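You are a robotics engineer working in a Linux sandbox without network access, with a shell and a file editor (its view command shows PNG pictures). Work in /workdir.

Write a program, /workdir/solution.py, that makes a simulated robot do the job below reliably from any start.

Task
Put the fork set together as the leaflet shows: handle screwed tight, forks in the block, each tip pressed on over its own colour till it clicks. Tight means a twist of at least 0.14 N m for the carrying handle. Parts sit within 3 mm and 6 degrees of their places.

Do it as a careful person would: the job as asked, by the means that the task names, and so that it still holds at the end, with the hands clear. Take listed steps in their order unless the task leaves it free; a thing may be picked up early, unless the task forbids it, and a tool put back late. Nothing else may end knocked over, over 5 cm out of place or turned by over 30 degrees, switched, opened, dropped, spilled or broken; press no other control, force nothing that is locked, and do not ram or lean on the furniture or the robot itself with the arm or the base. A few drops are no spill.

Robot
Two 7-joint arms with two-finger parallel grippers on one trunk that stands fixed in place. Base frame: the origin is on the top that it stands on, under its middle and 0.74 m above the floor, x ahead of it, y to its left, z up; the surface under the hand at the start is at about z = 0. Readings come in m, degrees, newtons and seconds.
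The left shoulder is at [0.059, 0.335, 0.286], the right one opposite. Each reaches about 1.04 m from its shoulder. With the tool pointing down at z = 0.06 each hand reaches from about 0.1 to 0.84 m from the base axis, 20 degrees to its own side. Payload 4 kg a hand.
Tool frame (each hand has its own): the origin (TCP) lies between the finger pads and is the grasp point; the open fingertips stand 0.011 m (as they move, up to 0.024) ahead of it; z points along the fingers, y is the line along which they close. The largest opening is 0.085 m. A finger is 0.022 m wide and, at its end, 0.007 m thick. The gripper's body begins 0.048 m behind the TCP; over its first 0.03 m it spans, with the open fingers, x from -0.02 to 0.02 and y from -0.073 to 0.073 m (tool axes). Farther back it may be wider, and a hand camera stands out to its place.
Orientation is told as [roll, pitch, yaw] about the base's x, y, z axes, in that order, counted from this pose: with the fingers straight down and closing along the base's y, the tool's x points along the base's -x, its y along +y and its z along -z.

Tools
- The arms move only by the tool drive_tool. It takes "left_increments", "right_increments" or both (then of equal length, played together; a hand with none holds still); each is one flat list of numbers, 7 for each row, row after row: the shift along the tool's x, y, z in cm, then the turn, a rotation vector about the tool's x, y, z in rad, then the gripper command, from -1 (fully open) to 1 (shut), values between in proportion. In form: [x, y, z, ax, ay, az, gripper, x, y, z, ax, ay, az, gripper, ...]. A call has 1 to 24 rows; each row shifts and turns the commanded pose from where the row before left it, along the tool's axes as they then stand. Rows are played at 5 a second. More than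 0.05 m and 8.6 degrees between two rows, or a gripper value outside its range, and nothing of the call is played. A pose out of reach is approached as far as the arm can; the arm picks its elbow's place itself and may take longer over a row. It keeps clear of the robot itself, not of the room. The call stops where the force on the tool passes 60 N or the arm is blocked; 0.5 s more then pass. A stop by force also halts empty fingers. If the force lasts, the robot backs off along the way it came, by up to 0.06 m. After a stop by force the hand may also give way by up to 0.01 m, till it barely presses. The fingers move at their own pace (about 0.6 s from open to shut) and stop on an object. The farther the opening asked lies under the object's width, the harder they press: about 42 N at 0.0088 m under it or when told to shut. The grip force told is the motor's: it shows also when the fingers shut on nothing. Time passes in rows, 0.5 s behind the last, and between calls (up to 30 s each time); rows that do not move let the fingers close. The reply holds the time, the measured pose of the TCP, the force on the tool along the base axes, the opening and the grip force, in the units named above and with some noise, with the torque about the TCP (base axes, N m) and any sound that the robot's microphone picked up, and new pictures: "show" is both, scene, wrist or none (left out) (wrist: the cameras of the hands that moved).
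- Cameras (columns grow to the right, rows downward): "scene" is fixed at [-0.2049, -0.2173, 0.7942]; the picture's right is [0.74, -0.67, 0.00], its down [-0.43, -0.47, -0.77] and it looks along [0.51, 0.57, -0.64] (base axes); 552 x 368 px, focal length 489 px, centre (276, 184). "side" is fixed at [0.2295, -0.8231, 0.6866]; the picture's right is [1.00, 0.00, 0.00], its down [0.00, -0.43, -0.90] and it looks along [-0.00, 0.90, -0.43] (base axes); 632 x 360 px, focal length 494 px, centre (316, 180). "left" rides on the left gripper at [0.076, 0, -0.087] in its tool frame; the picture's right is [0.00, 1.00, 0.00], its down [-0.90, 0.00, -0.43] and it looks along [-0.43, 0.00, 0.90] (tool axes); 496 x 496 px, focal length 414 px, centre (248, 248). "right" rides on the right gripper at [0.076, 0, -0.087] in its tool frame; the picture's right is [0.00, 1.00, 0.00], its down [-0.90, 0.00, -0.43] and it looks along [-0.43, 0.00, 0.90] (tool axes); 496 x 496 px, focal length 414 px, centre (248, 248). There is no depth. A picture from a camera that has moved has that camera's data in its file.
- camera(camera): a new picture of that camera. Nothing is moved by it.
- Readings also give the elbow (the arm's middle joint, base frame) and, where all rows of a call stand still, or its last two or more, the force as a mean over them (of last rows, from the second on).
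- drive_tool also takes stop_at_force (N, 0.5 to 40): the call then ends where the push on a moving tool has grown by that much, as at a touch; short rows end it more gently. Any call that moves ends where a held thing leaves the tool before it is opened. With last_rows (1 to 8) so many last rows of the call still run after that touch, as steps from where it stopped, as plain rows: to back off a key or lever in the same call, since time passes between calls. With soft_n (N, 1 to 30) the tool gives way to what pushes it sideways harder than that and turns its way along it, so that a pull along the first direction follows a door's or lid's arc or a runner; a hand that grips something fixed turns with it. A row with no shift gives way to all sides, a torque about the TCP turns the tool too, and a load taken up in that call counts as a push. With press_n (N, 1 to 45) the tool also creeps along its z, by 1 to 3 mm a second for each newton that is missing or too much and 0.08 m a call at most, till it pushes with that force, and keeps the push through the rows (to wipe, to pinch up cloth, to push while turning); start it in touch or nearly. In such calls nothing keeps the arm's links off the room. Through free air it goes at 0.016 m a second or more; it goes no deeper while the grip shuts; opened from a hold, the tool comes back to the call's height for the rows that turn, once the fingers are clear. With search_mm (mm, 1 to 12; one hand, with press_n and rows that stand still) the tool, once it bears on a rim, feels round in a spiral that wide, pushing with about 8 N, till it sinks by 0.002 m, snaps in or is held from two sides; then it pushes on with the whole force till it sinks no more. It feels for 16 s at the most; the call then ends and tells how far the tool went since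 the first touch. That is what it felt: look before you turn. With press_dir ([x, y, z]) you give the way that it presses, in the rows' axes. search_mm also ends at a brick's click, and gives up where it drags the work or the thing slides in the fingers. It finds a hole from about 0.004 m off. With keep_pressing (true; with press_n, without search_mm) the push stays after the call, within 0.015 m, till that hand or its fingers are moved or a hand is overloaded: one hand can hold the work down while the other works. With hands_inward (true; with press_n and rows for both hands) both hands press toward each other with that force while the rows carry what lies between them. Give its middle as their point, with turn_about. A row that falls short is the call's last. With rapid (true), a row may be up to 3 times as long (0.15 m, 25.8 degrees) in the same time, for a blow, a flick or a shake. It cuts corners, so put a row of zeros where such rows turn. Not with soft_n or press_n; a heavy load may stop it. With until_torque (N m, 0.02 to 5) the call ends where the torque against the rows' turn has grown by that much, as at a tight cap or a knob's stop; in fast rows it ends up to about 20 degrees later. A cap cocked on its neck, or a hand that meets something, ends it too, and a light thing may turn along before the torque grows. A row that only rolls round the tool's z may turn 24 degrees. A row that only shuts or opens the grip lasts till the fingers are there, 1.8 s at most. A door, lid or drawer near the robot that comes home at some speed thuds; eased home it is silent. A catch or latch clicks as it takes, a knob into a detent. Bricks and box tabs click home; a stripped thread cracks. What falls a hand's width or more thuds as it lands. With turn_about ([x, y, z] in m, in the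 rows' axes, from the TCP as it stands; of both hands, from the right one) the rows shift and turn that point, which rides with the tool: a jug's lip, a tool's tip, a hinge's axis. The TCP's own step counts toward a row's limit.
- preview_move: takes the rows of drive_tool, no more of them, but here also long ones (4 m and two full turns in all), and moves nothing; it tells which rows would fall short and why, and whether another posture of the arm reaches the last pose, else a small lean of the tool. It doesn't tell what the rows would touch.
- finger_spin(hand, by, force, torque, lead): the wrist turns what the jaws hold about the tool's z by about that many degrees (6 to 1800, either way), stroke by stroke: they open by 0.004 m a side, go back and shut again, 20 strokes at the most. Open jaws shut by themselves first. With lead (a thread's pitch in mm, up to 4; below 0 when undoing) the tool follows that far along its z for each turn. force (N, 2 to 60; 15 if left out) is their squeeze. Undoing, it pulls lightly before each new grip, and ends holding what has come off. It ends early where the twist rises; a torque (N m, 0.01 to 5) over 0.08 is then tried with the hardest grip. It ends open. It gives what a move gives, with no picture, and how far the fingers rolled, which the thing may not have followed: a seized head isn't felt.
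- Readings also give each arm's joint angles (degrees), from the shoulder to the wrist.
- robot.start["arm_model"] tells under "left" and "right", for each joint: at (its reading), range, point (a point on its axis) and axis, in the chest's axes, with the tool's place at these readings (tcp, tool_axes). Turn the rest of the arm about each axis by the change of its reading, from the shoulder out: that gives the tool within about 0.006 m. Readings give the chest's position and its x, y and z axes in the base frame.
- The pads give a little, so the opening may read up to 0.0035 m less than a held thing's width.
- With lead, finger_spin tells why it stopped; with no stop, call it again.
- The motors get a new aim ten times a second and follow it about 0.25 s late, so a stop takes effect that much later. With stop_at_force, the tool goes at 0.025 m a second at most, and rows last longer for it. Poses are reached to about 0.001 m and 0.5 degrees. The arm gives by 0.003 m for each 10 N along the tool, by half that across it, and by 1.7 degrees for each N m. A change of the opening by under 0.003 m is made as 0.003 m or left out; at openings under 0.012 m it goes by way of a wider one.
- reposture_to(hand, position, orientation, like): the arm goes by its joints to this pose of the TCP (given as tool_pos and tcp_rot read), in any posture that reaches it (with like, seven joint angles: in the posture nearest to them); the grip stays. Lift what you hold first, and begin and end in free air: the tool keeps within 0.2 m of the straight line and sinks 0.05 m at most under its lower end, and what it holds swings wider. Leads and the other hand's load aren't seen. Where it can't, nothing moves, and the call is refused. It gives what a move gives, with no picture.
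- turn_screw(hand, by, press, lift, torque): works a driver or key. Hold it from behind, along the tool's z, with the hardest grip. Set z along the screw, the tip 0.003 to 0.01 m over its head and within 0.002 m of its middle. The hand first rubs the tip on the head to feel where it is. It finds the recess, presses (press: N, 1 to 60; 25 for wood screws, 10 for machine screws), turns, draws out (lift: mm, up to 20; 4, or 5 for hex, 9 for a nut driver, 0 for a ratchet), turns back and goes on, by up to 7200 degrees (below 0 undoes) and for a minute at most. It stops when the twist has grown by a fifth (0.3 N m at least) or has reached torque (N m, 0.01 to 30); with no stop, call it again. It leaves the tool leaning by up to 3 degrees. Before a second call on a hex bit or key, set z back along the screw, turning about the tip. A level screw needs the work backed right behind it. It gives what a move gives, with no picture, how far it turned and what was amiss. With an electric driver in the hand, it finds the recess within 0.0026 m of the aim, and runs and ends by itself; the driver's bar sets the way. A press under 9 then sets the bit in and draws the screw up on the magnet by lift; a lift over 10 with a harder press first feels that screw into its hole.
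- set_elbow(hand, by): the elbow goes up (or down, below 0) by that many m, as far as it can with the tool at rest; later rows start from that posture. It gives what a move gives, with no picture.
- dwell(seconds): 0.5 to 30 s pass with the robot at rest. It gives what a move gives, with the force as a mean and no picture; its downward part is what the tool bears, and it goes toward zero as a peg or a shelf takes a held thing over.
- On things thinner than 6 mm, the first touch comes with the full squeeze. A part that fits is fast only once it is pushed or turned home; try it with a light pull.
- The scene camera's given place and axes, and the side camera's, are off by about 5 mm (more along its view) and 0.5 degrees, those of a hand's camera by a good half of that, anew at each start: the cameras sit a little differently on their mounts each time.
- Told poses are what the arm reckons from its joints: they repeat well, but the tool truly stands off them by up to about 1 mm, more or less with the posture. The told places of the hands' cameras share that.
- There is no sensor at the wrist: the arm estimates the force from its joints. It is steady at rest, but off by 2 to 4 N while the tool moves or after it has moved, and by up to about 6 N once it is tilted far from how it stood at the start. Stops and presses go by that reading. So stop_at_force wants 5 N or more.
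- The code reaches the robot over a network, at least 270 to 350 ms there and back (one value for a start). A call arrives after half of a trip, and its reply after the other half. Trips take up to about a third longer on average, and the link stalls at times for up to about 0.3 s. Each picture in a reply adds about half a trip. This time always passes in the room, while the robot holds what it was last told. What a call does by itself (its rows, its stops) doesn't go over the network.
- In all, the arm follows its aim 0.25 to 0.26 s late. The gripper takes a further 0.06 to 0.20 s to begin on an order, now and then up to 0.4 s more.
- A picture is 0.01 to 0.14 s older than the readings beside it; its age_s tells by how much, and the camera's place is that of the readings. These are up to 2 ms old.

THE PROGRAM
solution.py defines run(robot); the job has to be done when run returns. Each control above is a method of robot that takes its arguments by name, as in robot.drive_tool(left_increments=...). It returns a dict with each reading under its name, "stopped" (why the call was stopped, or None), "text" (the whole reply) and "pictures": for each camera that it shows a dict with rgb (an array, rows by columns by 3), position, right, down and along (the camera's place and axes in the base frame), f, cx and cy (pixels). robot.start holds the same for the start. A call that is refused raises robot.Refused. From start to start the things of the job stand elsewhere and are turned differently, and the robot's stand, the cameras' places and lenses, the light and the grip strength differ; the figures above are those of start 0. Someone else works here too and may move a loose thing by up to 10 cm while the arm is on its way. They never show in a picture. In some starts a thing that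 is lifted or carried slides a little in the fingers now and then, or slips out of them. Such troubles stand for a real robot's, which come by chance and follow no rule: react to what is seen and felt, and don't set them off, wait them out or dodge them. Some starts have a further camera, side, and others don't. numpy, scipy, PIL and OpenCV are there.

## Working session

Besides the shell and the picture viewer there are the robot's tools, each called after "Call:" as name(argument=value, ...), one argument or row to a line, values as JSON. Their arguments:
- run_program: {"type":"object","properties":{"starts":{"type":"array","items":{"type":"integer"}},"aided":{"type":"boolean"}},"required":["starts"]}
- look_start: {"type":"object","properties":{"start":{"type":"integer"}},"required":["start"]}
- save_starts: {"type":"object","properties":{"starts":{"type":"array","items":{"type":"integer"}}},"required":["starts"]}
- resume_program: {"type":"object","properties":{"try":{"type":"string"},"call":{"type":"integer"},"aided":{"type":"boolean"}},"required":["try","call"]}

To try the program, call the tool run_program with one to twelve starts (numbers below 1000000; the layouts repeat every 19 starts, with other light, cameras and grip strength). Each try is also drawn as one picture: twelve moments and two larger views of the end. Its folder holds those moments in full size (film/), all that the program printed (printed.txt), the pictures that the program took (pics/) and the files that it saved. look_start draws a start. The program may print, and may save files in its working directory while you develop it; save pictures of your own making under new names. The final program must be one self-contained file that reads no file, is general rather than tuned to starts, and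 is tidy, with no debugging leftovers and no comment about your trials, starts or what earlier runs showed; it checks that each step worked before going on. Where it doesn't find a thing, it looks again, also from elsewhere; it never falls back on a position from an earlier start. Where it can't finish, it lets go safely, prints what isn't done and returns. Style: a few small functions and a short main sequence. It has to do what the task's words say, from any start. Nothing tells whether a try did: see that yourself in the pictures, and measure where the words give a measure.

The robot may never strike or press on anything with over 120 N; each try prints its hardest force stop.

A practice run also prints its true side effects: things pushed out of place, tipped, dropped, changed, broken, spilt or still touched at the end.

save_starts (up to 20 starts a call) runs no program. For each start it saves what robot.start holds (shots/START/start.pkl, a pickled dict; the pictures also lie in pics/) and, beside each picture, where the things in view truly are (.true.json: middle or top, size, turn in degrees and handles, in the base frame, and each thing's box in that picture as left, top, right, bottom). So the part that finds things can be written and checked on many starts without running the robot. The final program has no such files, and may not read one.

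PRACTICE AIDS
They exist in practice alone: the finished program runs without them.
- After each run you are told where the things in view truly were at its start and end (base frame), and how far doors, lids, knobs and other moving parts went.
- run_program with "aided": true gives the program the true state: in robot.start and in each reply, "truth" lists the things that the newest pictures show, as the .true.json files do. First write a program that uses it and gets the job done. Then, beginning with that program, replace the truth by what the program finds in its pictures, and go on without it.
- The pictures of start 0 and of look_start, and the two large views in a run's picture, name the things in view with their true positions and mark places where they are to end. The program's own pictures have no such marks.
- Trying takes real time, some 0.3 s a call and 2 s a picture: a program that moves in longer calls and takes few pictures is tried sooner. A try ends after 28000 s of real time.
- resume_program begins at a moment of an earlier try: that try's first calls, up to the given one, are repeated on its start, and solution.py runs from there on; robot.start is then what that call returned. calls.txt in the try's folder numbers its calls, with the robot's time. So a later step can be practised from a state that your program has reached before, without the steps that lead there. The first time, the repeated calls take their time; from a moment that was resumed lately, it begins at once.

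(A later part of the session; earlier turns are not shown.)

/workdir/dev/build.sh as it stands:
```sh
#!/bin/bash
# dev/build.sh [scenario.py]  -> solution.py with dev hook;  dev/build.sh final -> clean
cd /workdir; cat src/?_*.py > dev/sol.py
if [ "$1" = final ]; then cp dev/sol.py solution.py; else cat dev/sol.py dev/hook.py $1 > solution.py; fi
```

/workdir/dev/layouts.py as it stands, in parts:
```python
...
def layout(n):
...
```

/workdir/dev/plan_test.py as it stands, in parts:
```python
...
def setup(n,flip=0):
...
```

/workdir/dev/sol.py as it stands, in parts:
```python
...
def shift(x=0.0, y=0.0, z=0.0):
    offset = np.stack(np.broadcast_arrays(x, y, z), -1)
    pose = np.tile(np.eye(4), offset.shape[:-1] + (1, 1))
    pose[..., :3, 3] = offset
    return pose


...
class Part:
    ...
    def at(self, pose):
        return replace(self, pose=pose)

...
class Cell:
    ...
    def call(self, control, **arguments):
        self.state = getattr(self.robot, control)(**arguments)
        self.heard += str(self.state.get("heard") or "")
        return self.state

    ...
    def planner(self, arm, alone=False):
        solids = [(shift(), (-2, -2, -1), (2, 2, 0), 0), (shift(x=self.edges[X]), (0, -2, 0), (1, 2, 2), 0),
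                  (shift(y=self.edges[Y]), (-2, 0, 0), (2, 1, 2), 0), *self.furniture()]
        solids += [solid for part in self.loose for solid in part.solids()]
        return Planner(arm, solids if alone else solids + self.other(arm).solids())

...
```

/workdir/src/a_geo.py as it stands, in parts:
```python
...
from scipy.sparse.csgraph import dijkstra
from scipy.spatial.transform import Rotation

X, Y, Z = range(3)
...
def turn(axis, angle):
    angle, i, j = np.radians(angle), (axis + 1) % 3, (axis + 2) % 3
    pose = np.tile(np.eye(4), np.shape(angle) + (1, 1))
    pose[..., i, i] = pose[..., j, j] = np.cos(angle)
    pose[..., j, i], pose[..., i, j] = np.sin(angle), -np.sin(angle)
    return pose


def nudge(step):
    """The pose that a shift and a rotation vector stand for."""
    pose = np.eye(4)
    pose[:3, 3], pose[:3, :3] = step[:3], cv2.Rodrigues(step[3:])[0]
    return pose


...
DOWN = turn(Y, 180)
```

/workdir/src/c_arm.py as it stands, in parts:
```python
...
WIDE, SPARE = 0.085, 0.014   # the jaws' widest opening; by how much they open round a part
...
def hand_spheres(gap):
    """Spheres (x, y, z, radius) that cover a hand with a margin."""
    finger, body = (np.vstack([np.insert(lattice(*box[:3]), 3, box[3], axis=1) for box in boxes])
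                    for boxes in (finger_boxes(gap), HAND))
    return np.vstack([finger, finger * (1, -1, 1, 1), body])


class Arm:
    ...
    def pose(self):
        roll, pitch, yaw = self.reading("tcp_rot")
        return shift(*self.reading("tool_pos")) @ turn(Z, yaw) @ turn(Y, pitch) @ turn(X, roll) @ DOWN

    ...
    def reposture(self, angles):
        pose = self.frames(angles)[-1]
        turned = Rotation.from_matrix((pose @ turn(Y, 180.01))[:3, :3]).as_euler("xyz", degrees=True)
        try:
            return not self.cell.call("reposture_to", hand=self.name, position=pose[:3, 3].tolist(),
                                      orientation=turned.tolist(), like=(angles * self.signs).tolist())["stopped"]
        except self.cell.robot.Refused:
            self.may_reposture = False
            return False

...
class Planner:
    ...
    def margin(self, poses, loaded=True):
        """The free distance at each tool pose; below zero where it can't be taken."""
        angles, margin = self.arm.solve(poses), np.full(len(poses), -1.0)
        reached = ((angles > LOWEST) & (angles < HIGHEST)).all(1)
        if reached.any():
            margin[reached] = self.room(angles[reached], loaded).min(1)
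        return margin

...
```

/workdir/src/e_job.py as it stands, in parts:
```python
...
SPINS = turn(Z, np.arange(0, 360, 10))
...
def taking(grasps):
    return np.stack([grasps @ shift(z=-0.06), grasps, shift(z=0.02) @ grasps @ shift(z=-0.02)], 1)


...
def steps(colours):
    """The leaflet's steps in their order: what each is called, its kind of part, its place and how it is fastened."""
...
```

```bash
cd /workdir; cat src/e_job.py; cat dev/hook.py
```

```text
# ---------------------------------------------------------------- finding things

def scan(cell, tilt):
    """Pictures of the whole work space from high up."""
    views = []
    for y, x in product((0.32, 0.59, 0.05, -0.22, -0.49), (0.22, 0.46)):
        if y < cell.edges[Y] + 0.05:
            with suppress(Trouble):
                views.append(cell.look(cell.arms[y < 0], (x, y, 0), 0.46, tilt))
                cell.floor.add(views[-1])
                cell.edges = np.maximum(cell.edges, cell.floor.extent() - 0.012)
    return views


def close_ups(cell, arm, point, span, tilts):
    """Pictures of a point from different sides."""
    views = []
    for tilt in tilts:
        views.append(cell.look(arm, point, span, tilt, unlike=views))
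    return views


def survey(cell):
    """Finds the block, the leaflets and the loose parts."""
    for tilt in (0, 15, 30):
        cell.views += scan(cell, tilt)
        if find_block(cell.views):
            break
    else:
        raise Trouble("the block is not in sight")
    cell.block, cell.colours = find_block(cell.views)
    for arm in cell.arms[::-1]:
        for _ in range(3):
            cell.views += close_ups(cell, arm, cell.block[:3, 3], 0.31, (0, 30, 30))
            if calibrate(arm, cell.views, cell.block, cell.colours):
                break
        else:
            raise Trouble("the block's dots are not seen well")
    cell.block, cell.floor = arm.block, Floor(cell.views)
    cell.fixtures = []
    for foot, side in product(cell.floor.leaflets(), (0, 1)):
        ridge = foot @ turn(Y, LEAFLET_LEAN) @ shift(z=LEAFLET_LENGTH) @ turn(Y, -side * LEAFLET_LEAN)
        cell.fixtures.append((ridge, (0, -LEAFLET_WIDTH / 2, -LEAFLET_LENGTH), (0.05, LEAFLET_WIDTH / 2, 0), 0))
    for kind in (HANDLE, FORK, *TIPS.values()):
        cell.loose += find(cell.views, kind)[:len(HOLES) if kind is FORK else 1]


def review(cell):
    """Takes the survey's pictures again, follows the block and forgets the parts that are gone.

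    Gives the pictures, and the same with only what is new in them.
    """
    views, news = [], []
    for earlier in cell.views:
        with suppress(Trouble):
            views.append(cell.shoot(earlier.arm, earlier.tool[None]))
            news.append(views[-1].since(earlier))
    rough, _ = find_block(views) or (cell.block, None)
    for arm in cell.arms:
        if calibrate(arm, views, rough, cell.colours):
            cell.block = arm.block
    cell.loose = [part for part in cell.loose if support(views, part) > 0.45]
    return views, news


def examine(cell, view, part):
    """A part that a picture seems to show, as it proves to lie when seen from close by; None if it isn't one."""
    eye = view.pose[:3, 3]
    sight = np.linspace(eye, part.middle, 100)
    on_block = sight[distance(sight, cell.block, *BLOCK[0], 0) == 0]
    if len(on_block):
        part = part.at(shift(*on_block[0] - part.middle) @ part.pose)
    with suppress(Trouble):
        views = close_ups(cell, view.arm, part.middle, *((0.3, [30] * 4) if part.is_long else (0.22, [45] * 4)))
        part = (settle if part.is_long else orient)(views, triangulate(views, part, eye))
        if support(views, part) > 0.5 and np.mean([agreement(view, part) for view in views]) > 0.3:
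            return part
    return None


def search(cell, kind, views, news):
    """A loose part of a kind: first among what is new in some pictures, then on the table, also from other sides."""
    for pictures in chain([news, views], (scan(cell, tilt) for tilt in (15, 30))):
        sightings = [(view, part) for view in pictures for part in spot(view, kind)]
        for sighting in sorted(sightings, key=lambda sighting: -support(pictures, sighting[1]))[:3]:
            part = examine(cell, *sighting)
            if part and (pictures is news or part.middle[Z] < kind.middle[Z] + 0.004):
                return part
    raise Trouble(f"no loose {kind.name} is in sight")


def laid_out(cell, kind):
    """The loose part of a kind that lies farthest to the right."""
    parts = [part for part in cell.loose if part.name == kind.name]
    if not parts:
        raise Trouble(f"no loose {kind.name} has been seen")
    return min(parts, key=lambda part: part.middle[Y])


# ---------------------------------------------------------------- taking and placing

SPINS = turn(Z, np.arange(0, 360, 10))


def grips(part):
    """Tool poses in a part's frame and how much less each is liked, the best first."""
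    heights, leans, depths = part.grips
    height, lean, side, depth = combinations(heights, leans, (1, -1), depths)
    costs = np.abs(height - heights[0]) * 60 + np.abs(lean - leans[0]) / 60 + (depth - depths[0]) * 60
    poses = shift(z=height) @ turn(Y, lean * side) @ DOWN @ shift(z=-depth)
    return [(costs[k], poses[k]) for k in np.argsort(costs) if lean[k] or side[k] > 0]


def taking(grasps):
    return np.stack([grasps @ shift(z=-0.06), grasps, shift(z=0.02) @ grasps @ shift(z=-0.02)], 1)


def placing(seats, lead):
    return np.stack([shift(z=lead + 0.014) @ seats, seats, seats @ shift(z=-0.05)], 1)


def fingertips(grasps, part):
    points = lattice(*finger_boxes(part.width + SPARE)[0][:2], 0.004)
    return carry(grasps, np.vstack([points, points * (1, -1, 1)]))


def clutter(cell, part, grasps):
    """How much the fingertips would come down on something other than bare table, or where they were stopped before."""
    points = fingertips(grasps, part)
    lowest = np.where(cell.floor.room(points) > 0, 1, points[..., Z]).min(1)
    snagged = sum(norm(points - snag, axis=2).min(1) < 0.006 for snag in cell.snags)
    return 2 * (lowest < 0.012) + 0.5 * (lowest < 0.032) + 2 * snagged


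def options(cell, arm, part, place):
    """The grasps with which an arm can take a part, and set it in a place if one is given, and their costs."""
    planner, found, best = cell.planner(arm, alone=True), [], np.inf
    planner.hand = hand_spheres(part.width + SPARE)
    for cost, grip in grips(part):
        grasps = part.pose @ SPINS @ grip
        grasps = grasps[(grasps[:, Z, Z] < -0.4) & (np.abs(grasps[:, Z, Y]) < 0.55) & (cost < best)]
        grasps = grasps[np.isfinite(planner.costs(taking(grasps)))]
        if len(grasps):
            first, second = (3, 3) if place is None else np.sort(
                planner.costs(placing(arm.block @ place @ SPINS @ grip, part.lead)))[:2]
            costs = cost + min(second, first + 1) + clutter(cell, part, grasps) + np.abs(grasps[:, Z, Y])
            found += zip(costs, grasps)
            best = min(best, np.min(costs + planner.costs(taking(grasps))))
    return best, [(cost, grasp) for cost, grasp in found if np.isfinite(cost)]


def reach_for(cell, part, place):
    """Takes a hand over a part: for a grip that leads to its place, or else for one that gets it into the open.

    Gives the arm, the grasp, the part as it is taken to be, and the place if the grip leads there.
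    """
    anyhow = part if part.is_long else replace(part, grips=TIPPING_GRIPS, pose=shift(*part.middle) @ shift(z=-0.009))
    ways = [(*options(cell, arm, *aim), arm, aim) for arm, aim in product(cell.arms, [(part, place), (anyhow, None)])]
    for _, found, arm, aim in sorted(ways, key=lambda way: way[0] + 0.3 * way[2].parked):
        if found:
            with suppress(Trouble):
                cell.park(cell.other(arm))
                costs, grasps = map(np.array, zip(*found))
                arm.opening = part.width + SPARE
                return arm, cell.travel(arm, taking(grasps), costs)[1], *aim
    raise Trouble(f"the {part.name} can't be gripped where it lies")


def pick_up(cell, part, place):
    """Picks up a part; gives the arm, and the place if the grip leads there."""
    cell.loose = [other for other in cell.loose if other.name != part.name or norm(other.middle - part.middle) > 0.02]
    arm, grasp, model, place = reach_for(cell, part, place)
    view = cell.snap(arm)
    seen = fit([view], part, LEVEL)
    if likeness(view, seen) + agreement(view, seen) < 0.45 or norm(seen.middle - part.middle) > 0.01:
        raise Trouble(f"the {part.name} has moved")
    correction = seen.pose @ inv(part.pose)
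    _, grasp, lifted = taking(correction @ grasp[None])[0]
    arm.go(grasp @ shift(z=-0.03))
    if arm.feel(grasp, 9) > 0.005:
        cell.snags += list(carry(arm.pose, [(0, side * (arm.opening / 2 + 0.003), 0.02) for side in (1, -1)]))
        arm.go(grasp @ shift(z=-0.04))
        raise Trouble(f"something is in the way of the fingers at the {part.name}")
    arm.jaws(0)
    arm.held = between_pads(model.at(inv(arm.pose) @ correction @ model.pose))
    arm.go(lifted)
    if abs(arm.reading("finger_gap") - part.width) > 0.003:
        raise Trouble(f"the {part.name} is not in the hand as it should be")
    return arm, place


def between_pads(held):
    """A held part as the shut jaws set it: with its axis in their middle plane."""
    x, _, z = held.pose[:3, 3]
    return held.at(shift(x, 0, z) @ turn(Y, np.degrees(np.arctan2(held.pose[X, Z], held.pose[Z, Z]))))


def lay_down(cell, arm):
    """Lays what a hand holds on a clear stretch of the table, on its side if the grip allows."""
    held = arm.held
    x, y, yaw, pitch = combinations(np.arange(0.16, 0.6, 0.04), np.arange(-0.36, 0.6, 0.04), range(0, 360, 30),
                                    (90, -90) if held.is_long else (90, -90, 0))
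    rests = shift(x, y, 0.024) @ turn(Z, yaw) @ turn(Y, pitch) @ shift(z=-held.grips[0][0])
    room = cell.floor.room(carry(rests, np.vstack([piece.axis for piece in held.pieces]))).min(1)
    costs = 2 * (pitch == 0) + np.abs(y - cell.block[Y, 3] / 2) - 30 * np.minimum(room, 0.1)
    _, seat, _ = cell.travel(arm, placing(rests[room > 0.02] @ inv(held.pose), 0.02), costs[room > 0.02])
    arm.feel(shift(z=-0.02) @ seat)
    arm.release()


def insert(cell, arm, place):
    """Lowers what a hand holds into its place, feeling for the way in if it has slid, and lets go."""
    held = arm.held
    above, seat, _ = cell.travel(arm, placing(arm.block @ place @ SPINS @ inv(held.pose), held.lead))
    for swing in turn(Y, (0, 2, -2, 4, -4, 6, -6) if held.name == FORK.name else [0]):
        arm.go(above @ swing)
        arm.feel(shift(z=-0.008) @ seat @ swing)
        if held.name != FORK.name and arm.pose[Z, 3] - seat[Z, 3] > held.lead / 2:
            arm.play([np.zeros(6)] * 3, press_n=10, search_mm=7, press_dir=(-arm.pose[Z, :3]).tolist())
        arm.check_hold()
        if arm.pose[Z, 3] - seat[Z, 3] < held.lead / 2:
            return arm.release()
        arm.go(above @ swing)
    raise Trouble(f"the {held.name} does not go into its place")


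def bring(cell, part, place):
    """Takes a part to its place."""
    arm, place = pick_up(cell, part, place)
    if place is None:
        raise Trouble(f"the {part.name} has to be laid down and gripped anew")
    insert(cell, arm, place)


def clear_hands(cell):
    """Puts down what the hands hold and takes them out of the way."""
    for arm in sorted(cell.arms, key=lambda arm: arm.parked):
        with suppress(Trouble):
            arm.check_hold()
            if arm.held:
                lay_down(cell, arm)
        with suppress(Trouble):
            if not arm.held:
                cell.park(arm)
                arm.jaws(WIDE)


# ---------------------------------------------------------------- fastening

def over(cell, part, opening, heights):
    """Takes a hand straight over a part's place; gives the arm and its poses at some heights over the part's top."""
    plans = part.pose @ SPINS[:, None] @ shift(z=part.top + np.array(heights)) @ DOWN
    arm = min(cell.arms, key=lambda arm: cell.planner(arm, alone=True).costs(arm.block @ plans).min() + arm.parked)
    cell.park(cell.other(arm))
    arm.opening = opening
    return arm, cell.travel(arm, arm.block @ plans, np.abs(arm.solve(arm.block @ plans[:, 0])[:, 6]) / 400)


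def touch(cell, part, forces=()):
    """Feels with shut fingers how much too high a part stands in its place; None if it isn't there.

    If forces are given, it presses with one after the other till the part clicks.
    """
    arm, (above, near) = over(cell, part, 0, (FINGERTIP + 0.035, FINGERTIP + 0.005))
    arm.feel(shift(z=-0.017) @ near)
    height = arm.pose[Z, 3] - near[Z, 3] + 0.005
    for force in forces:
        if abs(height) < 0.005 and "snap" not in cell.heard:
            arm.play([np.zeros(6)] * 8, press_n=force)
    arm.go(above)
    return height if height > -0.007 else None


def screw_tight(cell, handle):
    arm, (above, on) = over(cell, handle, 0.055, (0.046, 0.003))
    arm.go(on)
    for _ in range(4):
        stopped = cell.call("finger_spin", hand=arm.name, by=720, lead=1, torque=0.2)["stopped"]
        if stopped:
            break
    arm.jaws(0.055)
    arm.follow([shift(z=0.05) @ arm.pose])
    if "torque" not in str(stopped):
        raise Trouble("the handle has not come tight")


def check_seated(cell, fork):
    height = touch(cell, fork)
    if height is None or abs(height) > 0.004:
        raise Trouble("the fork does not stand in its hole")


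def press_home(cell, tip):
    if touch(cell, tip, (35, 45)) is None or "snap" not in cell.heard:
        raise Trouble(f"the {tip.name} has not clicked home")


# ---------------------------------------------------------------- the job

def steps(colours):
    """The leaflet's steps in their order: what each is called, its kind of part, its place and how it is fastened."""
    yield "the handle", HANDLE, shift(z=0.004), screw_tight
    for hole in (2, 1, 0, 3, 4, 5):
        yield f"the fork at the {colours[hole]} dot", FORK, shift(y=HOLES[hole]), check_seated
    for y, colour in zip(HOLES, colours):
        yield f"the {colour} tip", TIPS[colour], shift(0, y, 0.086), press_home


def install(cell, kind, place, fasten):
    """Does one step; after a mishap it looks how things stand and tries again. Tells whether the step is done."""
    before, goal, mishaps, cell.heard = cell.fitted, kind.at(place), [], ""
    while all(mishaps.count(mishap) < 3 for mishap in mishaps) and not any(arm.held for arm in cell.arms):
        try:
            pictures = review(cell) if mishaps else None
            if not mishaps or touch(cell, goal) is None:
                cell.fitted = before
                bring(cell, search(cell, kind, *pictures) if mishaps else laid_out(cell, kind), place)
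            cell.fitted = [*before, goal]
            fasten(cell, goal)
            return True
        except Trouble as trouble:
            print(f"Mishap: {trouble}.")
            mishaps.append(str(trouble))
            clear_hands(cell)
    return False


def run(robot):
    cell = Cell(robot)
    try:
        survey(cell)
    except Trouble as trouble:
        print(f"Nothing is done: {trouble}.")
        return
    to_do = list(steps(cell.colours))
    while to_do and install(cell, *to_do[0][1:]):
        del to_do[0]
    clear_hands(cell)
    print(f"Not done: {', '.join(step[0] for step in to_do)}." if to_do else "The fork set is put together.")


# ================================================================ DEV HOOK
import pickle as _pk, time as _tm, traceback as _tb, sys as _sys
np.set_printoptions(precision=4, suppress=True, linewidth=190)
_LOG = []
class _Proxy:
    def __init__(s, robot):
        s._r = robot; s.start = robot.start; s.Refused = robot.Refused; s.n = 0
        if 'arm_model' not in s.start: s.start['arm_model'] = _pk.load(open('/workdir/shots/0/start.pkl', 'rb'))['arm_model']
        s._keep('start', {}, robot.start)
    def _keep(s, name, k, r):
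        r = dict(r); r['pictures'] = {c: {a: b for a, b in p.items() if a != 'rgb'} for c, p in (r.get('pictures') or {}).items()}
        stack = '/'.join(f.name for f in _tb.extract_stack() if f.name[0] not in '<_' and f.filename == __file__ and f.name not in ('run', 'call', 'play', 'f'))
        _LOG.append((s.n, name, k, r, stack))
    def __getattr__(s, name):
        def f(**k):
            s.n += 1
            try: r = getattr(s._r, name)(**k)
            except s.Refused as e: print(f'  [{s.n}] REFUSED', name, e); raise
            s._keep(name, k, r)
            if r.get('stopped') and 'as much as was asked' not in r['stopped'] or r.get('heard'):
                print(f'  [{s.n} t={r.get("t")}] {_LOG[-1][4]} STOP', r.get('stopped'), 'HEARD', r.get('heard'))
            return r
        return f
def _wrap(owner, name):
    def deco(g):
        old = owner[name] if isinstance(owner, dict) else getattr(owner, name)
        def _new(*a, **k): return g(old, *a, **k)
        if isinstance(owner, dict): owner[name] = _new
        else: setattr(owner, name, _new)
    return deco
@_wrap(Arm, 'follow')
def _follow(old, arm, poses, *a, **k):
    way = [arm.pose]
    for p in poses: way += line(way[-1], p)
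    q = arm.trace(arm.angles, way)[-1]; ok = old(arm, poses, *a, **k)
    d = norm(arm.frames(q)[2][:3, 3] - arm.frames(arm.angles)[2][:3, 3]); e = norm(step_between(arm.pose, poses[-1])[:3])
    if ok and (d > 0.03 or e > 0.007) and 'touch/go' not in _LOG[-1][4]: print(f'  [{len(_LOG)-1}] DEVIATES {_LOG[-1][4]} elbow {d*1e3:.0f} tcp {e*1e3:.1f}', q.round(), arm.angles.round())
    return ok
_NAMES = {'handle': ('carrying handle', .055), 'fork': ('dipping fork', -.0175), **{c + ' tip': (c + ' fork tip', .009) for c in TIPS}}
def _truth(part):
    tr = next((l[3].get('truth') for l in _LOG[::-1] if l[1] == 'camera'), None)
    name, z = _NAMES[part.name]; c = carry(part.pose, [(0, 0, z)])[0]
    ts = [t for t in tr or [] if t['name'] == name]
    return (min(ts, key=lambda t: norm(t['centre'] - c)), c) if ts else (None, c)
def _tag(cell=None): return f'[{len(_LOG)-1} t={next(l[3]["t"] for l in _LOG[::-1] if "t" in l[3]):.0f}]'
def _err(p):
    t, c = _truth(p)
    return f"{p.name} {c.round(3)} tilt {np.degrees(np.arccos(np.clip(p.pose[2, 2], -1, 1))):.0f}" + (f" err {((c - t['centre']) * 1e3).round(1)} tilt {t['tilt']}" if t else '')
@_wrap(globals(), 'fit')
def _fit(old, views, *a, **k):
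    p = old(views, *a, **k)
    if _sys._getframe(2).f_code.co_name == 'pick_up' and views[0]: print(_tag(), 'hover', _err(p), f'like {likeness(views[0], p):.2f} ag {agreement(views[0], p):.2f} moved {norm(p.middle - a[0].middle) * 1e3:.1f}')
    return p
@_wrap(globals(), 'pick_up')
def _pick(old, cell, *a, **k):
    arm, place = old(cell, *a, **k); held = arm.held
    print(_tag(), 'fetched', held.name, arm.name, 'lean', round(np.degrees(np.arctan2(held.pose[0, 2], -held.pose[2, 2]))), 'roll', round(np.degrees(np.arcsin(arm.pose[2, 1]))), 'gap', arm.reading('finger_gap'))
    return arm, place
@_wrap(globals(), 'examine')
def _examine(old, cell, view, part):
    p = old(cell, view, part); print(_tag(), 'EXAMINE', part.name, part.middle.round(3), '->', p and _err(p)); return p
@_wrap(globals(), 'touch')
def _touch(old, cell, part, *a):
    h = old(cell, part, *a); print(_tag(), 'touch', part.name, h and round(h * 1e3, 1)); return h
@_wrap(globals(), 'calibrate')
def _calib(old, arm, *a):
    ok = old(arm, *a); print(_tag(), 'block', arm.name, ok, ok and arm.block[:3, 3]); return ok
@_wrap(globals(), 'survey')
def _survey(old, cell):
    old(cell); print(_tag(), 'SURVEY', len(cell.loose), [(f[0][:2, 3] - cell.block[:2, 3]).round(2) for f in cell.fixtures[::2]])
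@_wrap(Arm, 'feel')
def _feel(old, arm, pose, *a):
    left = old(arm, pose, *a); who = _sys._getframe(2).f_code.co_name
    if who in ('insert', 'lay_down'): print('   ', who, round(left * 1e3 - 8, 1))
    return left
@_wrap(Planner, 'choose')
def _choose(old, pl, *a):
    try: return old(pl, *a)
    except Trouble: print(_tag(), 'NOWAY', pl.arm.name, '/'.join(f.name for f in _tb.extract_stack()[-7:] if f.name[0] != '_')); raise
_run = run
def run(robot):
    t0 = _tm.process_time(); _LOG.clear(); out = _sys.stdout
    if type(robot).__name__ != 'Fake': _sys.stdout = open('dbg.txt', 'w', buffering=1)
    try:
        globals().get('_scenario', _run)(_Proxy(robot))
    except Exception:
        print(_tb.format_exc())
    print('cpu', round(_tm.process_time() - t0), 'calls', len(_LOG), 'pics', sum(l[1] == 'camera' for l in _LOG))
    _pk.dump(_LOG, open('log.pkl', 'wb'))
    _sys.stdout = out
```

```bash
cd /workdir; cat dev/pt.sh dev/plan_test.py dev/fake.py dev/odd.py dev/data.py dev/stuck.py
```

```text
cd /workdir; dev/build.sh; export OMP_NUM_THREADS=1; echo $@ | tr ' ' '\n' | xargs -P2 -n1 python dev/plan_test.py 2>&1 | grep -v "^  " | sort -ns | sed "s,f:,,g; s,  no free way,,g" | head -45
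import sys,time,traceback; sys.path[:0]=['/workdir/dev']
import sol as S, fake, numpy as np
from layouts import layout
from sol import shift,turn,Y,Z
np.set_printoptions(precision=0,suppress=True,linewidth=200)
def setup(n,flip=0):
    L=layout(n); r=fake.Fake(n); c=S.Cell(r); b=L['block']
    c.block=shift(b[0]+.006,b[1],.15); c.colours=list(S.TIPS); c.edges=b+(.335,.505); c.floor.bare[:]=True; c.floor.clear=c.floor.bare*1.
    for a in c.arms: a.block=c.block
    feet=[shift(*l[:2])@turn(Z,l[2]+90)@shift(-.0965) for l in (L['leaflet'],[b[0]+.235,b[1]-.655,-90])]
    c.fixtures=[]
    for foot in feet:
      for side in (0,1):
        ridge = foot @ turn(Y, 30) @ shift(z=.306) @ turn(Y, -side * 30); c.fixtures.append((ridge,(0,-.21,-.306),(.05,.21,0),0))
    c.loose=[S.FORK.at(shift(*t['centre'])@turn(Z,t['yaw']+90)@turn(Y,90)@shift(z=.0175)) for t in L['forks']]
    t=L['handle']; c.loose.append(S.HANDLE.at(shift(*t['centre'])@turn(Z,t['yaw']+flip)@turn(Y,90)@shift(z=-.055)))
    c.loose+=[S.TIPS[k].at(shift(*p[:2])) for k,p in L['tips'].items()]
    return r,c
S.Cell.snap=lambda s,a:None
S.fit=lambda v,p,*a:p
S.likeness=S.agreement=lambda *a:1
def test(n,flip):
    r,c=setup(n,flip); t0=time.time(); out=[]
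    for a in c.arms: c.park(a)
    for _,kind,place,fasten in S.steps(c.colours):
        part=S.laid_out(c,kind); stage='take'; r.width={h:kind.width for h in r.width}
        try:
            arm,pl=S.pick_up(c,part,place); held=arm.held; lean=np.degrees(np.arctan2(held.pose[0,2],-held.pose[2,2])); roll=np.degrees(np.arcsin(arm.pose[2,1])); stage='set'
            if pl is None: stage='lay'; out.append('SHIFT'); S.lay_down(c,arm)
            else: S.insert(c,arm,place)
            az=np.degrees(np.arctan2(arm.pose[1,2],arm.pose[0,2])); stage='over'; c.fitted.append(kind.at(place))
            S.over(c,kind.at(place),*((.055,(.046,.003)) if kind is S.HANDLE else (0,(.059,.029))))
            out.append(f'{kind.name[0]}:{arm.name[0].upper()}{lean:.0f}'+(f'/{roll:.0f}@{az:.0f}' if 'tip' not in kind.name else ''))
        except S.Trouble as e:
            out.append(f'{kind.name[0]}:FAIL({stage} {str(e)[-12:]})'); c.fitted.append(kind.at(place))
            for a in c.arms: a.held=None
    print(n,' '.join(out),f'| t={r.t:.0f} rep={r.rep} lim={r.worst:.0f} cpu={time.time()-t0:.0f}',flush=True)
S.print=lambda *a:None
if __name__=='__main__':
    for a in sys.argv[1:]: test(int(a)%19,180*(int(a)//19))
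# kinematic stand-in for the robot (pinv tracking on the exact chain)
import pickle, numpy as np, sys
sys.path.insert(0,'/workdir/dev')
exec(open('/workdir/dev/base0.py').read()); exec(open('/workdir/dev/kin0.py').read())
class Fake:
    fake=True
    class Refused(Exception): pass
    def __init__(s,n):
        s.start=pickle.load(open(f'/workdir/shots/{n}/start.pkl','rb')); s.K={h:Kin(s.start,h) for h in('left','right')}
        s.q={h:np.array(s.start[h+'_joint angles'],float) for h in s.K}; s.gap={h:.085 for h in s.K}; s.t=0; s.worst=99; s.width={h:0 for h in s.K}; s.rep=0
    def reply(s):
        r=dict(stopped=None,t=round(s.t,1),text='')
        for h,k in s.K.items():
            p,R,_,_=k.fk(s.q[h]); r[h+'_tool_pos']=list(p); r[h+'_tcp_rot']=list(Rot.from_matrix(R@DOWN).as_euler('xyz',degrees=True)); r[h+'_joint angles']=list(s.q[h]); r[h+'_finger_gap']=max(s.gap[h],s.width[h]); r[h+'_gripper_force']=0; r[h+'_wrist_force']=[0,0,0]
        return r
    def drive_tool(s,**k):
        for h in s.K:
            if h+'_increments' not in k: continue
            rows=np.reshape(k[h+'_increments'],(-1,7)); assert len(rows)<=24
            p1,R1=s.K[h].fk(s.q[h])[:2]
            for row in rows:
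                assert np.linalg.norm(row[:3])<=5 and np.degrees(np.linalg.norm(row[3:6]))<=8.6 and -1<=row[6]<=1,row
                p1=p1+R1@row[:3]/100; R1=R1@Rot.from_rotvec(row[3:6]).as_matrix(); s.gap[h]=(1-row[6])*.0425
                for g in (.5,1,1):
                    p,R,P,A=s.K[h].fk(s.q[h]); e=np.r_[p1-p,Rot.from_matrix(R1@R.T).as_rotvec()]*g
                    J=np.r_[np.cross(A,p-P).T,A.T]; s.q[h]=s.q[h]+np.degrees(J.T@np.linalg.solve(J@J.T+1e-6*np.eye(6),e))
                s.worst=min(s.worst,s.K[h].margin(s.q[h])); s.t+=max(.2,np.linalg.norm(row[:3])/2.5 if 'stop_at_force' in k else 0)
        s.t+=.9; return s.reply()
    def reposture_to(s,hand,position,orientation,like):
        s.t+=1+np.abs(s.q[hand]-like).max()/20; s.q[hand]=np.array(like); s.rep+=1; return s.reply()
    def camera(s,camera):
        s.t+=.4; p=dict(s.start['pictures'][camera]); p['rgb']=np.zeros((496,496,3),np.uint8)+np.uint8([80,90,80]); return dict(pictures={camera:p})
# print only the unusual lines of dbg.txt
import sys,re,glob,numpy as np
for d in sorted(glob.glob(f'/workdir/runs/{sys.argv[1]}*')):
    print('==',d.split('/')[-1]); last=''; nb=0
    for l in open(d+'/dbg.txt'):
        l=l.rstrip(); nums=lambda s:np.array([float(x) for x in re.findall(r'-?\d+\.?\d*',s)])
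        if 'fetched' in l: last=l; continue
        if ' hover ' in l:
            last=''; v=nums(l.split('like')[1])
            if v[0]+v[1]>.9 and v[2]<5 and ('err' not in l or np.abs(nums(l.split('err')[1])[:3]).max()<(4 if 'fork' in l else 2)): continue
        elif l.startswith('    insert') and abs(nums(l)[0])<4: continue
        elif ' touch ' in l and ('None' in l or abs(nums(l)[-1])<2.5): continue
        elif ' block ' in l and 'True' in l: continue
        elif 'SURVEY 13' in l and l.count('array')==2: continue
        elif 'HEARD snap' in l or 'the twist at' in l or not l.strip() or l.startswith('  File') or 'Traceback' in l: continue
        if last: print(last); last=''
        print(re.sub(r'  +',' ',l).replace('; the commanded pose is now the measured one','').replace('install/','')[:170])
import pickle,glob,cv2,numpy as np,sys
sys.path[:0]=['/workdir/dev']
np.set_printoptions(precision=3,suppress=True,linewidth=190)
def load(run):
    """[(call no, hand, picture, state, truth, stack)], log"""
    d=glob.glob(f'/workdir/runs/{run}')[0]; L=pickle.load(open(d+'/log.pkl','rb'))
    files=sorted([f for f in glob.glob(d+'/pics/*.png') if '/000_' not in f],key=lambda f:int(f.split('/')[-1].split('_')[0])); out=[]; st=None
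    for n,name,k,r,stack in L:
        if name=='camera':
            p=dict(r['pictures'][k['camera']]); f=files[len(out)]; assert k['camera'] in f
            p['rgb']=cv2.imread(f)[:,:,::-1].copy(); p['file']=f; out.append((n,k['camera'],p,st,r.get('truth'),stack))
        elif 'left_tool_pos' in r: st=r
    return out,L
def grid(ims,cols,size,out='/workdir/view/a.jpg'):
    ims=[cv2.resize(i,(size,int(size*i.shape[0]/i.shape[1])),interpolation=cv2.INTER_AREA if size<i.shape[1] else cv2.INTER_CUBIC) for i in ims]
    while len(ims)%cols: ims.append(ims[0]*0)
    cv2.imwrite(out,np.vstack([np.hstack(ims[i:i+cols]) for i in range(0,len(ims),cols)])[:,:,::-1],[1,92])
def views(run,S):
    D,L=load(run)
    class R: start=L[0][3]
    c=S.Cell(R); V=[]
    for n,h,p,st,tr,stack in D:
        c.state=st; v=S.View(p,c.arms[h=='right']); v.rgb=p['rgb']; v.truth=tr; v.stack=stack; v.n=n; v.file=p['file']; V.append(v)
    return c,V,L
def truths(V):
    return list({(t['name'],tuple(t['centre'])):t for v in V for t in v.truth or []}.values())
def ready(run,S):
    """views with calibrated mounts"""
    c,V,L=views(run,S); c.block,c.colours=S.find_block([v for v in V if 'survey' in v.stack])
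    for a in c.arms:
        if any(v.arm is a and 'measure' in v.stack for v in V):
            a.block,a.mount=S.calibrate([v for v in V if v.arm is a and ('survey' in v.stack or 'measure' in v.stack)],c.block,c.colours)
    return c,V,L
def draw(S,v,parts,at,half=60,size=360,gain=True):
    """crop round a point with outlines"""
    cx,cy=v.project(np.array([at]))[0]; k=size/(2*half)
    M=np.array([[k,0,size/2-k*cx],[0,k,size/2-k*cy]]); im=cv2.warpAffine(v.rgb,M,(size,size),flags=cv2.INTER_CUBIC)
    if gain: im=np.clip((im/255.)**0.7*300,0,255).astype(np.uint8)
    for p,col in zip(parts,[(255,255,0),(0,255,255),(255,0,255)]*20):
        for h in [q.hull for q in p.pieces]:
            for x,y in v.project(v.rim(S.carry(p.pose,h),50))@M[:,:2].T+M[:,2]: cv2.circle(im,(int(round(x)),int(round(y))),1,col,-1)
    return im
import sys,pickle,glob; sys.path[:0]=['/workdir/dev']
a=sys.argv[1:]; sys.argv=sys.argv[:1]
import why as W, numpy as np
P=W.P; S=P.S
run,n=a[0],int(a[1]); L=pickle.load(open(f'runs/{run}/log.pkl','rb'))
r,c=P.setup(int(run.split('start')[1])%19); st=[l[3] for l in L if l[0]<=n and 'left_tool_pos' in l[3]][-1]
for h in r.q: r.q[h]=np.array(st[h+'_joint angles'],float)
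c.state=r.reply(); arm=c.arms[a[2]=='r']; pl=c.planner(arm)
print(arm.angles, (pl.room(arm.angles[None])[0][:15]*1e3), pl.room(arm.angles[None])[0][15:].min())
for k in range(3):
    try: c.park(arm); print('parked',arm.angles); break
    except S.Trouble as e: print(e)
```

```bash
cd /workdir; time bash dev/pt.sh 2 7 9 21; cat dev/why.py; cat dev/layouts.py
```

```text
/workdir/dev/sol.py:825: UserWarning: Gimbal lock detected. Setting third angle to zero since it is not possible to uniquely determine all angles.
/workdir/dev/sol.py:825: UserWarning: Gimbal lock detected. Setting third angle to zero since it is not possible to uniquely determine all angles.
2 h:R-80/-0@20 L60/-0@-80 L60/0@-80 L60/0@-60 L60/0@60 L-70/0@50 L60/-20@60 r:L-15 y:L-15 g:L-0 b:R30 w:FAIL(take here it lies) p:R-15 | t=420 rep=16 lim=13 cpu=20
2 h:R-80/0@120 L60/-0@-80 L60/0@-80 L60/0@-60 L60/0@60 L-70/0@50 L60/-20@60 r:L-15 y:L-15 g:L-0 b:R-30 w:FAIL(take here it lies) p:R-15 | t=421 rep=15 lim=12 cpu=27
7 h:R90/0@130 L-70/-10@-60 L60/0@-70 L60/-0@-60 L60/-0@70 L-70/-0@60 L-70/0@60 r:L-0 y:L-30 g:L0 b:R15 w:R-30 p:R15 | t=511 rep=28 lim=10 cpu=18
9 h:R-90/0@-30 L70/0@-120 L70/0@-110 R-70/20@-10 L80/0@10 L80/0@0 L-80/30@-10 r:L15 y:L-0 g:L-0 b:L15 w:L-15 p:R0 | t=491 rep=20 lim=7 cpu=35
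import sys; sys.path[:0]=['/workdir/dev']
import plan_test as P, numpy as np, collections
S=P.S; why=collections.Counter()
def is_free(self, way, margin=0.0, loaded=True):
    f=sys._getframe(1); who=f.f_code.co_name if f.f_code.co_name!='passes' else 'p%d'%f.f_back.f_lineno
    bad=(way < self.lowest)|(way > self.highest)
    if bad.any(): j=bad[bad.any(1)][0].argmax(); why[who,'q%d%s'%(j+1,'-' if (way[:,j]<self.lowest[j]).any() else '+')]+=1; return False
    if old_free(self,way,margin,loaded): return True
    room = self.room(np.vstack([way, (way[1:] + way[:-1]) / 2]), loaded)
    d=room-(np.minimum(margin, room[0]) - 0.001); k=int(d.min(0).argmin())
    why[who,'limb%d'%k if k<15 else 'hand' if k<15+len(self.hand) else 'load']+=1
    return False
old_free=S.Planner.is_free; S.Planner.is_free=is_free
old=S.Planner.choose
def choose(s,p,c):
    why.clear()
    try: return old(s,p,c)
    except S.Trouble:
        ok=np.isfinite(s.costs(p)); print('  ',sys._getframe(2).f_code.co_name,s.arm.name,s.start,'static',ok.sum(),'reach',np.isfinite(s.strain(p)).sum(),s.arm.solve(p[ok.argmax(),0]),why.most_common(4)); raise
S.Planner.choose=choose
for a in sys.argv[1:]: P.test(int(a)%19,180*(int(a)//19))
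# true layouts for the offline planner test
import json,glob,pickle,numpy as np
def layout(n):
    th={}
    for f in glob.glob(f'/workdir/shots/{n}/pics/*.true.json'):
        for t in json.load(open(f))['things']: th[(t['name'],tuple(t['centre']))]=t
    T=list(th.values()); get=lambda name:[t for t in T if t['name']==name]
    b=np.array(get('fork block')[0]['centre'][:2]) if get('fork block') else np.array(get('small shallot')[0]['centre'][:2])+(-.021,.343) if get('small shallot') else np.array([.3,.235])
    known=json.load(open('/workdir/dev/leaflets.json'))
    l=[*get('leaflet')[0]['centre'][:2],get('leaflet')[0]['yaw']] if get('leaflet') else known.get(str(n),[b[0]+.215,b[1]+.26,-90])
    return dict(block=b,leaflet=l,forks=get('dipping fork'),handle=get('carrying handle')[0],tips={t['name'].split()[0]:t['centre'] for t in T if 'fork tip' in t['name']})
real	0m53.815s
user	1m40.958s
sys	0m0.374s
```

```bash
cd /workdir; python - <<'E'
import re
p='src/c_arm.py'; s=open(p).read()
old=s[s.index("        turned = Rotation.from_matrix"):s.index("        except self.cell.robot.Refused")]
new='''        yaw = bearing(-pose[Y, X], -pose[X, X])
        rest = turn(Z, -yaw) @ pose @ DOWN
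        turned = [bearing(-rest[Y, Z], rest[Y, Y]), bearing(-rest[Z, X], rest[X, X]), yaw]
        try:
            return not self.cell.call("reposture_to", hand=self.name, position=pose[:3, 3].tolist(),
                                      orientation=list(map(float, turned)), like=(angles * self.signs).tolist())["stopped"]
'''
s=s.replace(old,new); open(p,'w').write(s)
p='src/a_geo.py'; s=open(p).read()
s=s.replace("from scipy.spatial.transform import Rotation\n","")
s=s.replace('''def nudge(step):''','''def bearing(y, x):
    return np.degrees(np.arctan2(y, x))


def nudge(step):''')
open(p,'w').write(s)
E
grep -n "arctan2" src/*.py
cat > /tmp/w.py <<'E'
import sys; sys.path[:0]=['/workdir/dev']
import plan_test as P, numpy as np
S=P.S; np.set_printoptions(precision=3,suppress=True)
r,c=P.setup(2)
print(c.block[:3,3]); 
for p in c.loose: print(p.name,p.middle)
print([a.shoulder for a in c.arms])
E
dev/build.sh; python /tmp/w.py
```

```text
src/a_geo.py:44:    return np.degrees(np.arctan2(y, x))
src/b_see.py:37:        return turn(Z, np.degrees(np.arctan2(self.pose[Y, Z], self.pose[X, Z])))
src/b_see.py:96:        hue, strength = np.degrees(np.arctan2(blue, red)), np.hypot(red, blue)
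src/b_see.py:332:    pose = shift(*places.mean(0)) @ turn(Z, np.degrees(np.arctan2(-x, y))) @ shift(-DOTS[0, X])
src/c_arm.py:80:        lean = np.arccos(z / span) - np.arctan2(fore * np.sin(elbow), upper + fore * np.cos(elbow))
src/c_arm.py:81:        swing = np.arctan2(y, x)
src/c_arm.py:83:        return np.degrees(np.stack([swing, lean, 0 * x, elbow, np.arctan2(wrist[..., Y, Z], wrist[..., X, Z]),
src/c_arm.py:85:                                    np.arctan2(-wrist[..., Z, Y], wrist[..., Z, X])], -1))
src/e_job.py:197:    return held.at(shift(x, 0, z) @ turn(Y, np.degrees(np.arctan2(held.pose[X, Z], held.pose[Z, Z]))))
[0.356 0.285 0.15 ]
fork [0.329 0.726 0.03 ]
fork [0.333 0.685 0.03 ]
fork [0.337 0.645 0.03 ]
fork [0.341 0.604 0.03 ]
fork [0.344 0.563 0.03 ]
fork [0.348 0.522 0.03 ]
handle [0.472 0.168 0.016]
red tip [0.311 0.054 0.009]
yellow tip [0.433 0.448 0.009]
green tip [0.482 0.294 0.009]
blue tip [0.141 0.415 0.009]
white tip [0.431 0.388 0.009]
purple tip [0.223 0.102 0.009]
[array([0.056, 0.334, 0.286]), array([ 0.064, -0.333,  0.286])]
```

```bash
cd /workdir; ls shots/2/pics; ls runs/009_start2
```

```text
000_left.json
000_left.png
000_left.true.json
000_right.json
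000_right.png
000_right.true.json
000_scene.json
000_scene.png
000_scene.true.json
000_side.json
000_side.png
000_side.true.json
calls.txt
film
film.png
log.pkl
pics
printed.txt
solution.py
```

```bash
cd /workdir; sed -i 's/return turn(Z, np.degrees(np.arctan2(self.pose\[Y, Z\], self.pose\[X, Z\])))/return turn(Z, bearing(self.pose[Y, Z], self.pose[X, Z]))/; s/hue, strength = np.degrees(np.arctan2(blue, red))/hue, strength = bearing(blue, red)/; s/turn(Z, np.degrees(np.arctan2(-x, y)))/turn(Z, bearing(-x, y))/' src/b_see.py; sed -i 's/turn(Y, np.degrees(np.arctan2(held.pose\[X, Z\], held.pose\[Z, Z\])))/turn(Y, bearing(held.pose[X, Z], held.pose[Z, Z]))/' src/e_job.py; grep -n "bearing" src/*.py; dev/build.sh
```

```text
src/a_geo.py:43:def bearing(y, x):
src/b_see.py:37:        return turn(Z, bearing(self.pose[Y, Z], self.pose[X, Z]))
src/b_see.py:96:        hue, strength = bearing(blue, red), np.hypot(red, blue)
src/b_see.py:332:    pose = shift(*places.mean(0)) @ turn(Z, bearing(-x, y)) @ shift(-DOTS[0, X])
src/c_arm.py:118:        yaw = bearing(-pose[Y, X], -pose[X, X])
src/c_arm.py:120:        turned = [bearing(-rest[Y, Z], rest[Y, Y]), bearing(-rest[Z, X], rest[X, X]), yaw]
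src/e_job.py:197:    return held.at(shift(x, 0, z) @ turn(Y, bearing(held.pose[X, Z], held.pose[Z, Z])))
```

View /workdir/shots/2/pics/000_side.png

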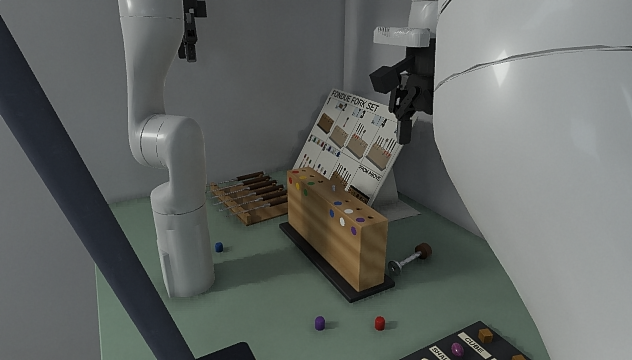

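```bash
cd /workdir; cat > /tmp/w.py <<'E'
import sys; sys.path[:0]=['/workdir/dev']
import plan_test as P, numpy as np
from layouts import layout
S=P.S; from sol import *
np.set_printoptions(precision=3,suppress=True,linewidth=200)
r,c=P.setup(2); print(layout(2)['leaflet'])
for _,kind,place,f in list(S.steps(c.colours))[:11]: c.fitted.append(kind.at(place))
tip=[p for p in c.loose if p.name=='white tip'][0]; c.loose=[]
for arm in c.arms:
    pl=c.planner(arm,alone=True); pl.hand=hand_spheres(tip.width+SPARE)
    res=[]
    for h in (.009,.012):
      for d in (.018,.021):
        for lean in range(-45,46,5):
          for roll in range(-30,31,10):
            g=tip.pose@SPINS@shift(z=h)@turn(X,roll)@turn(Y,lean)@DOWN@shift(z=-d)
            T=taking(g); m=np.min([pl.margin(T[:,k]) for k in range(3)],0)
            res.append((round(m.max()*1e3,1),h,d,lean,roll,int(m.argmax()*10)))
    res.sort(reverse=True); print(arm.name,res[:6]); print([x for x in res if x[4]==0][:8])
E
python /tmp/w.py
```

```text
(no output)
```

```bash
cd /workdir; python /tmp/w.py; echo rc $?; cat /tmp/w.py | head -5; wc -l dev/sol.py
```

```text
rc 0
import sys; sys.path[:0]=['/workdir/dev']
import plan_test as P, numpy as np
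from layouts import layout
S=P.S; from sol import *
np.set_printoptions(precision=3,suppress=True,linewidth=200)
1232 dev/sol.py
```

```bash
cd /workdir; sed -i 's/^S=P.S; from sol import \*/S=P.S; from sol import *; del print/' /tmp/w.py; python /tmp/w.py
```

```text
[0.566, 0.546, -93]
left [(np.float64(1.7), 0.012, 0.021, -20, -10, 140), (np.float64(0.8), 0.012, 0.021, -5, -20, 330), (np.float64(-0.1), 0.012, 0.021, -10, -20, 330), (np.float64(-1.0), 0.012, 0.018, -20, -10, 140), (np.float64(-1.2), 0.009, 0.021, -20, -10, 140), (np.float64(-1.5), 0.012, 0.021, 5, -30, 350)]
[(np.float64(-2.0), 0.012, 0.021, -10, 0, 140), (np.float64(-2.0), 0.009, 0.021, -10, 0, 140), (np.float64(-2.3), 0.012, 0.018, -10, 0, 140), (np.float64(-2.3), 0.009, 0.018, -10, 0, 140), (np.float64(-4.0), 0.012, 0.021, 45, 0, 80), (np.float64(-4.0), 0.012, 0.021, 40, 0, 70), (np.float64(-4.0), 0.012, 0.021, 35, 0, 70), (np.float64(-4.0), 0.012, 0.021, 30, 0, 60)]
right [(np.float64(-1.5), 0.012, 0.021, -20, -20, 150), (np.float64(-1.5), 0.012, 0.021, -20, -30, 160), (np.float64(-1.5), 0.012, 0.021, -25, -20, 140), (np.float64(-1.5), 0.012, 0.021, -25, -30, 150), (np.float64(-1.5), 0.012, 0.021, -30, -20, 140), (np.float64(-1.5), 0.012, 0.021, -30, -30, 140)]
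[(np.float64(-4.0), 0.012, 0.021, 45, 0, 270), (np.float64(-4.0), 0.012, 0.021, 40, 0, 270), (np.float64(-4.0), 0.012, 0.021, 35, 0, 270), (np.float64(-4.0), 0.012, 0.021, 30, 0, 270), (np.float64(-4.0), 0.012, 0.021, 25, 0, 270), (np.float64(-4.0), 0.012, 0.021, 20, 0, 270), (np.float64(-4.0), 0.012, 0.021, -20, 0, 90), (np.float64(-4.0), 0.012, 0.021, -25, 0, 90)]
```

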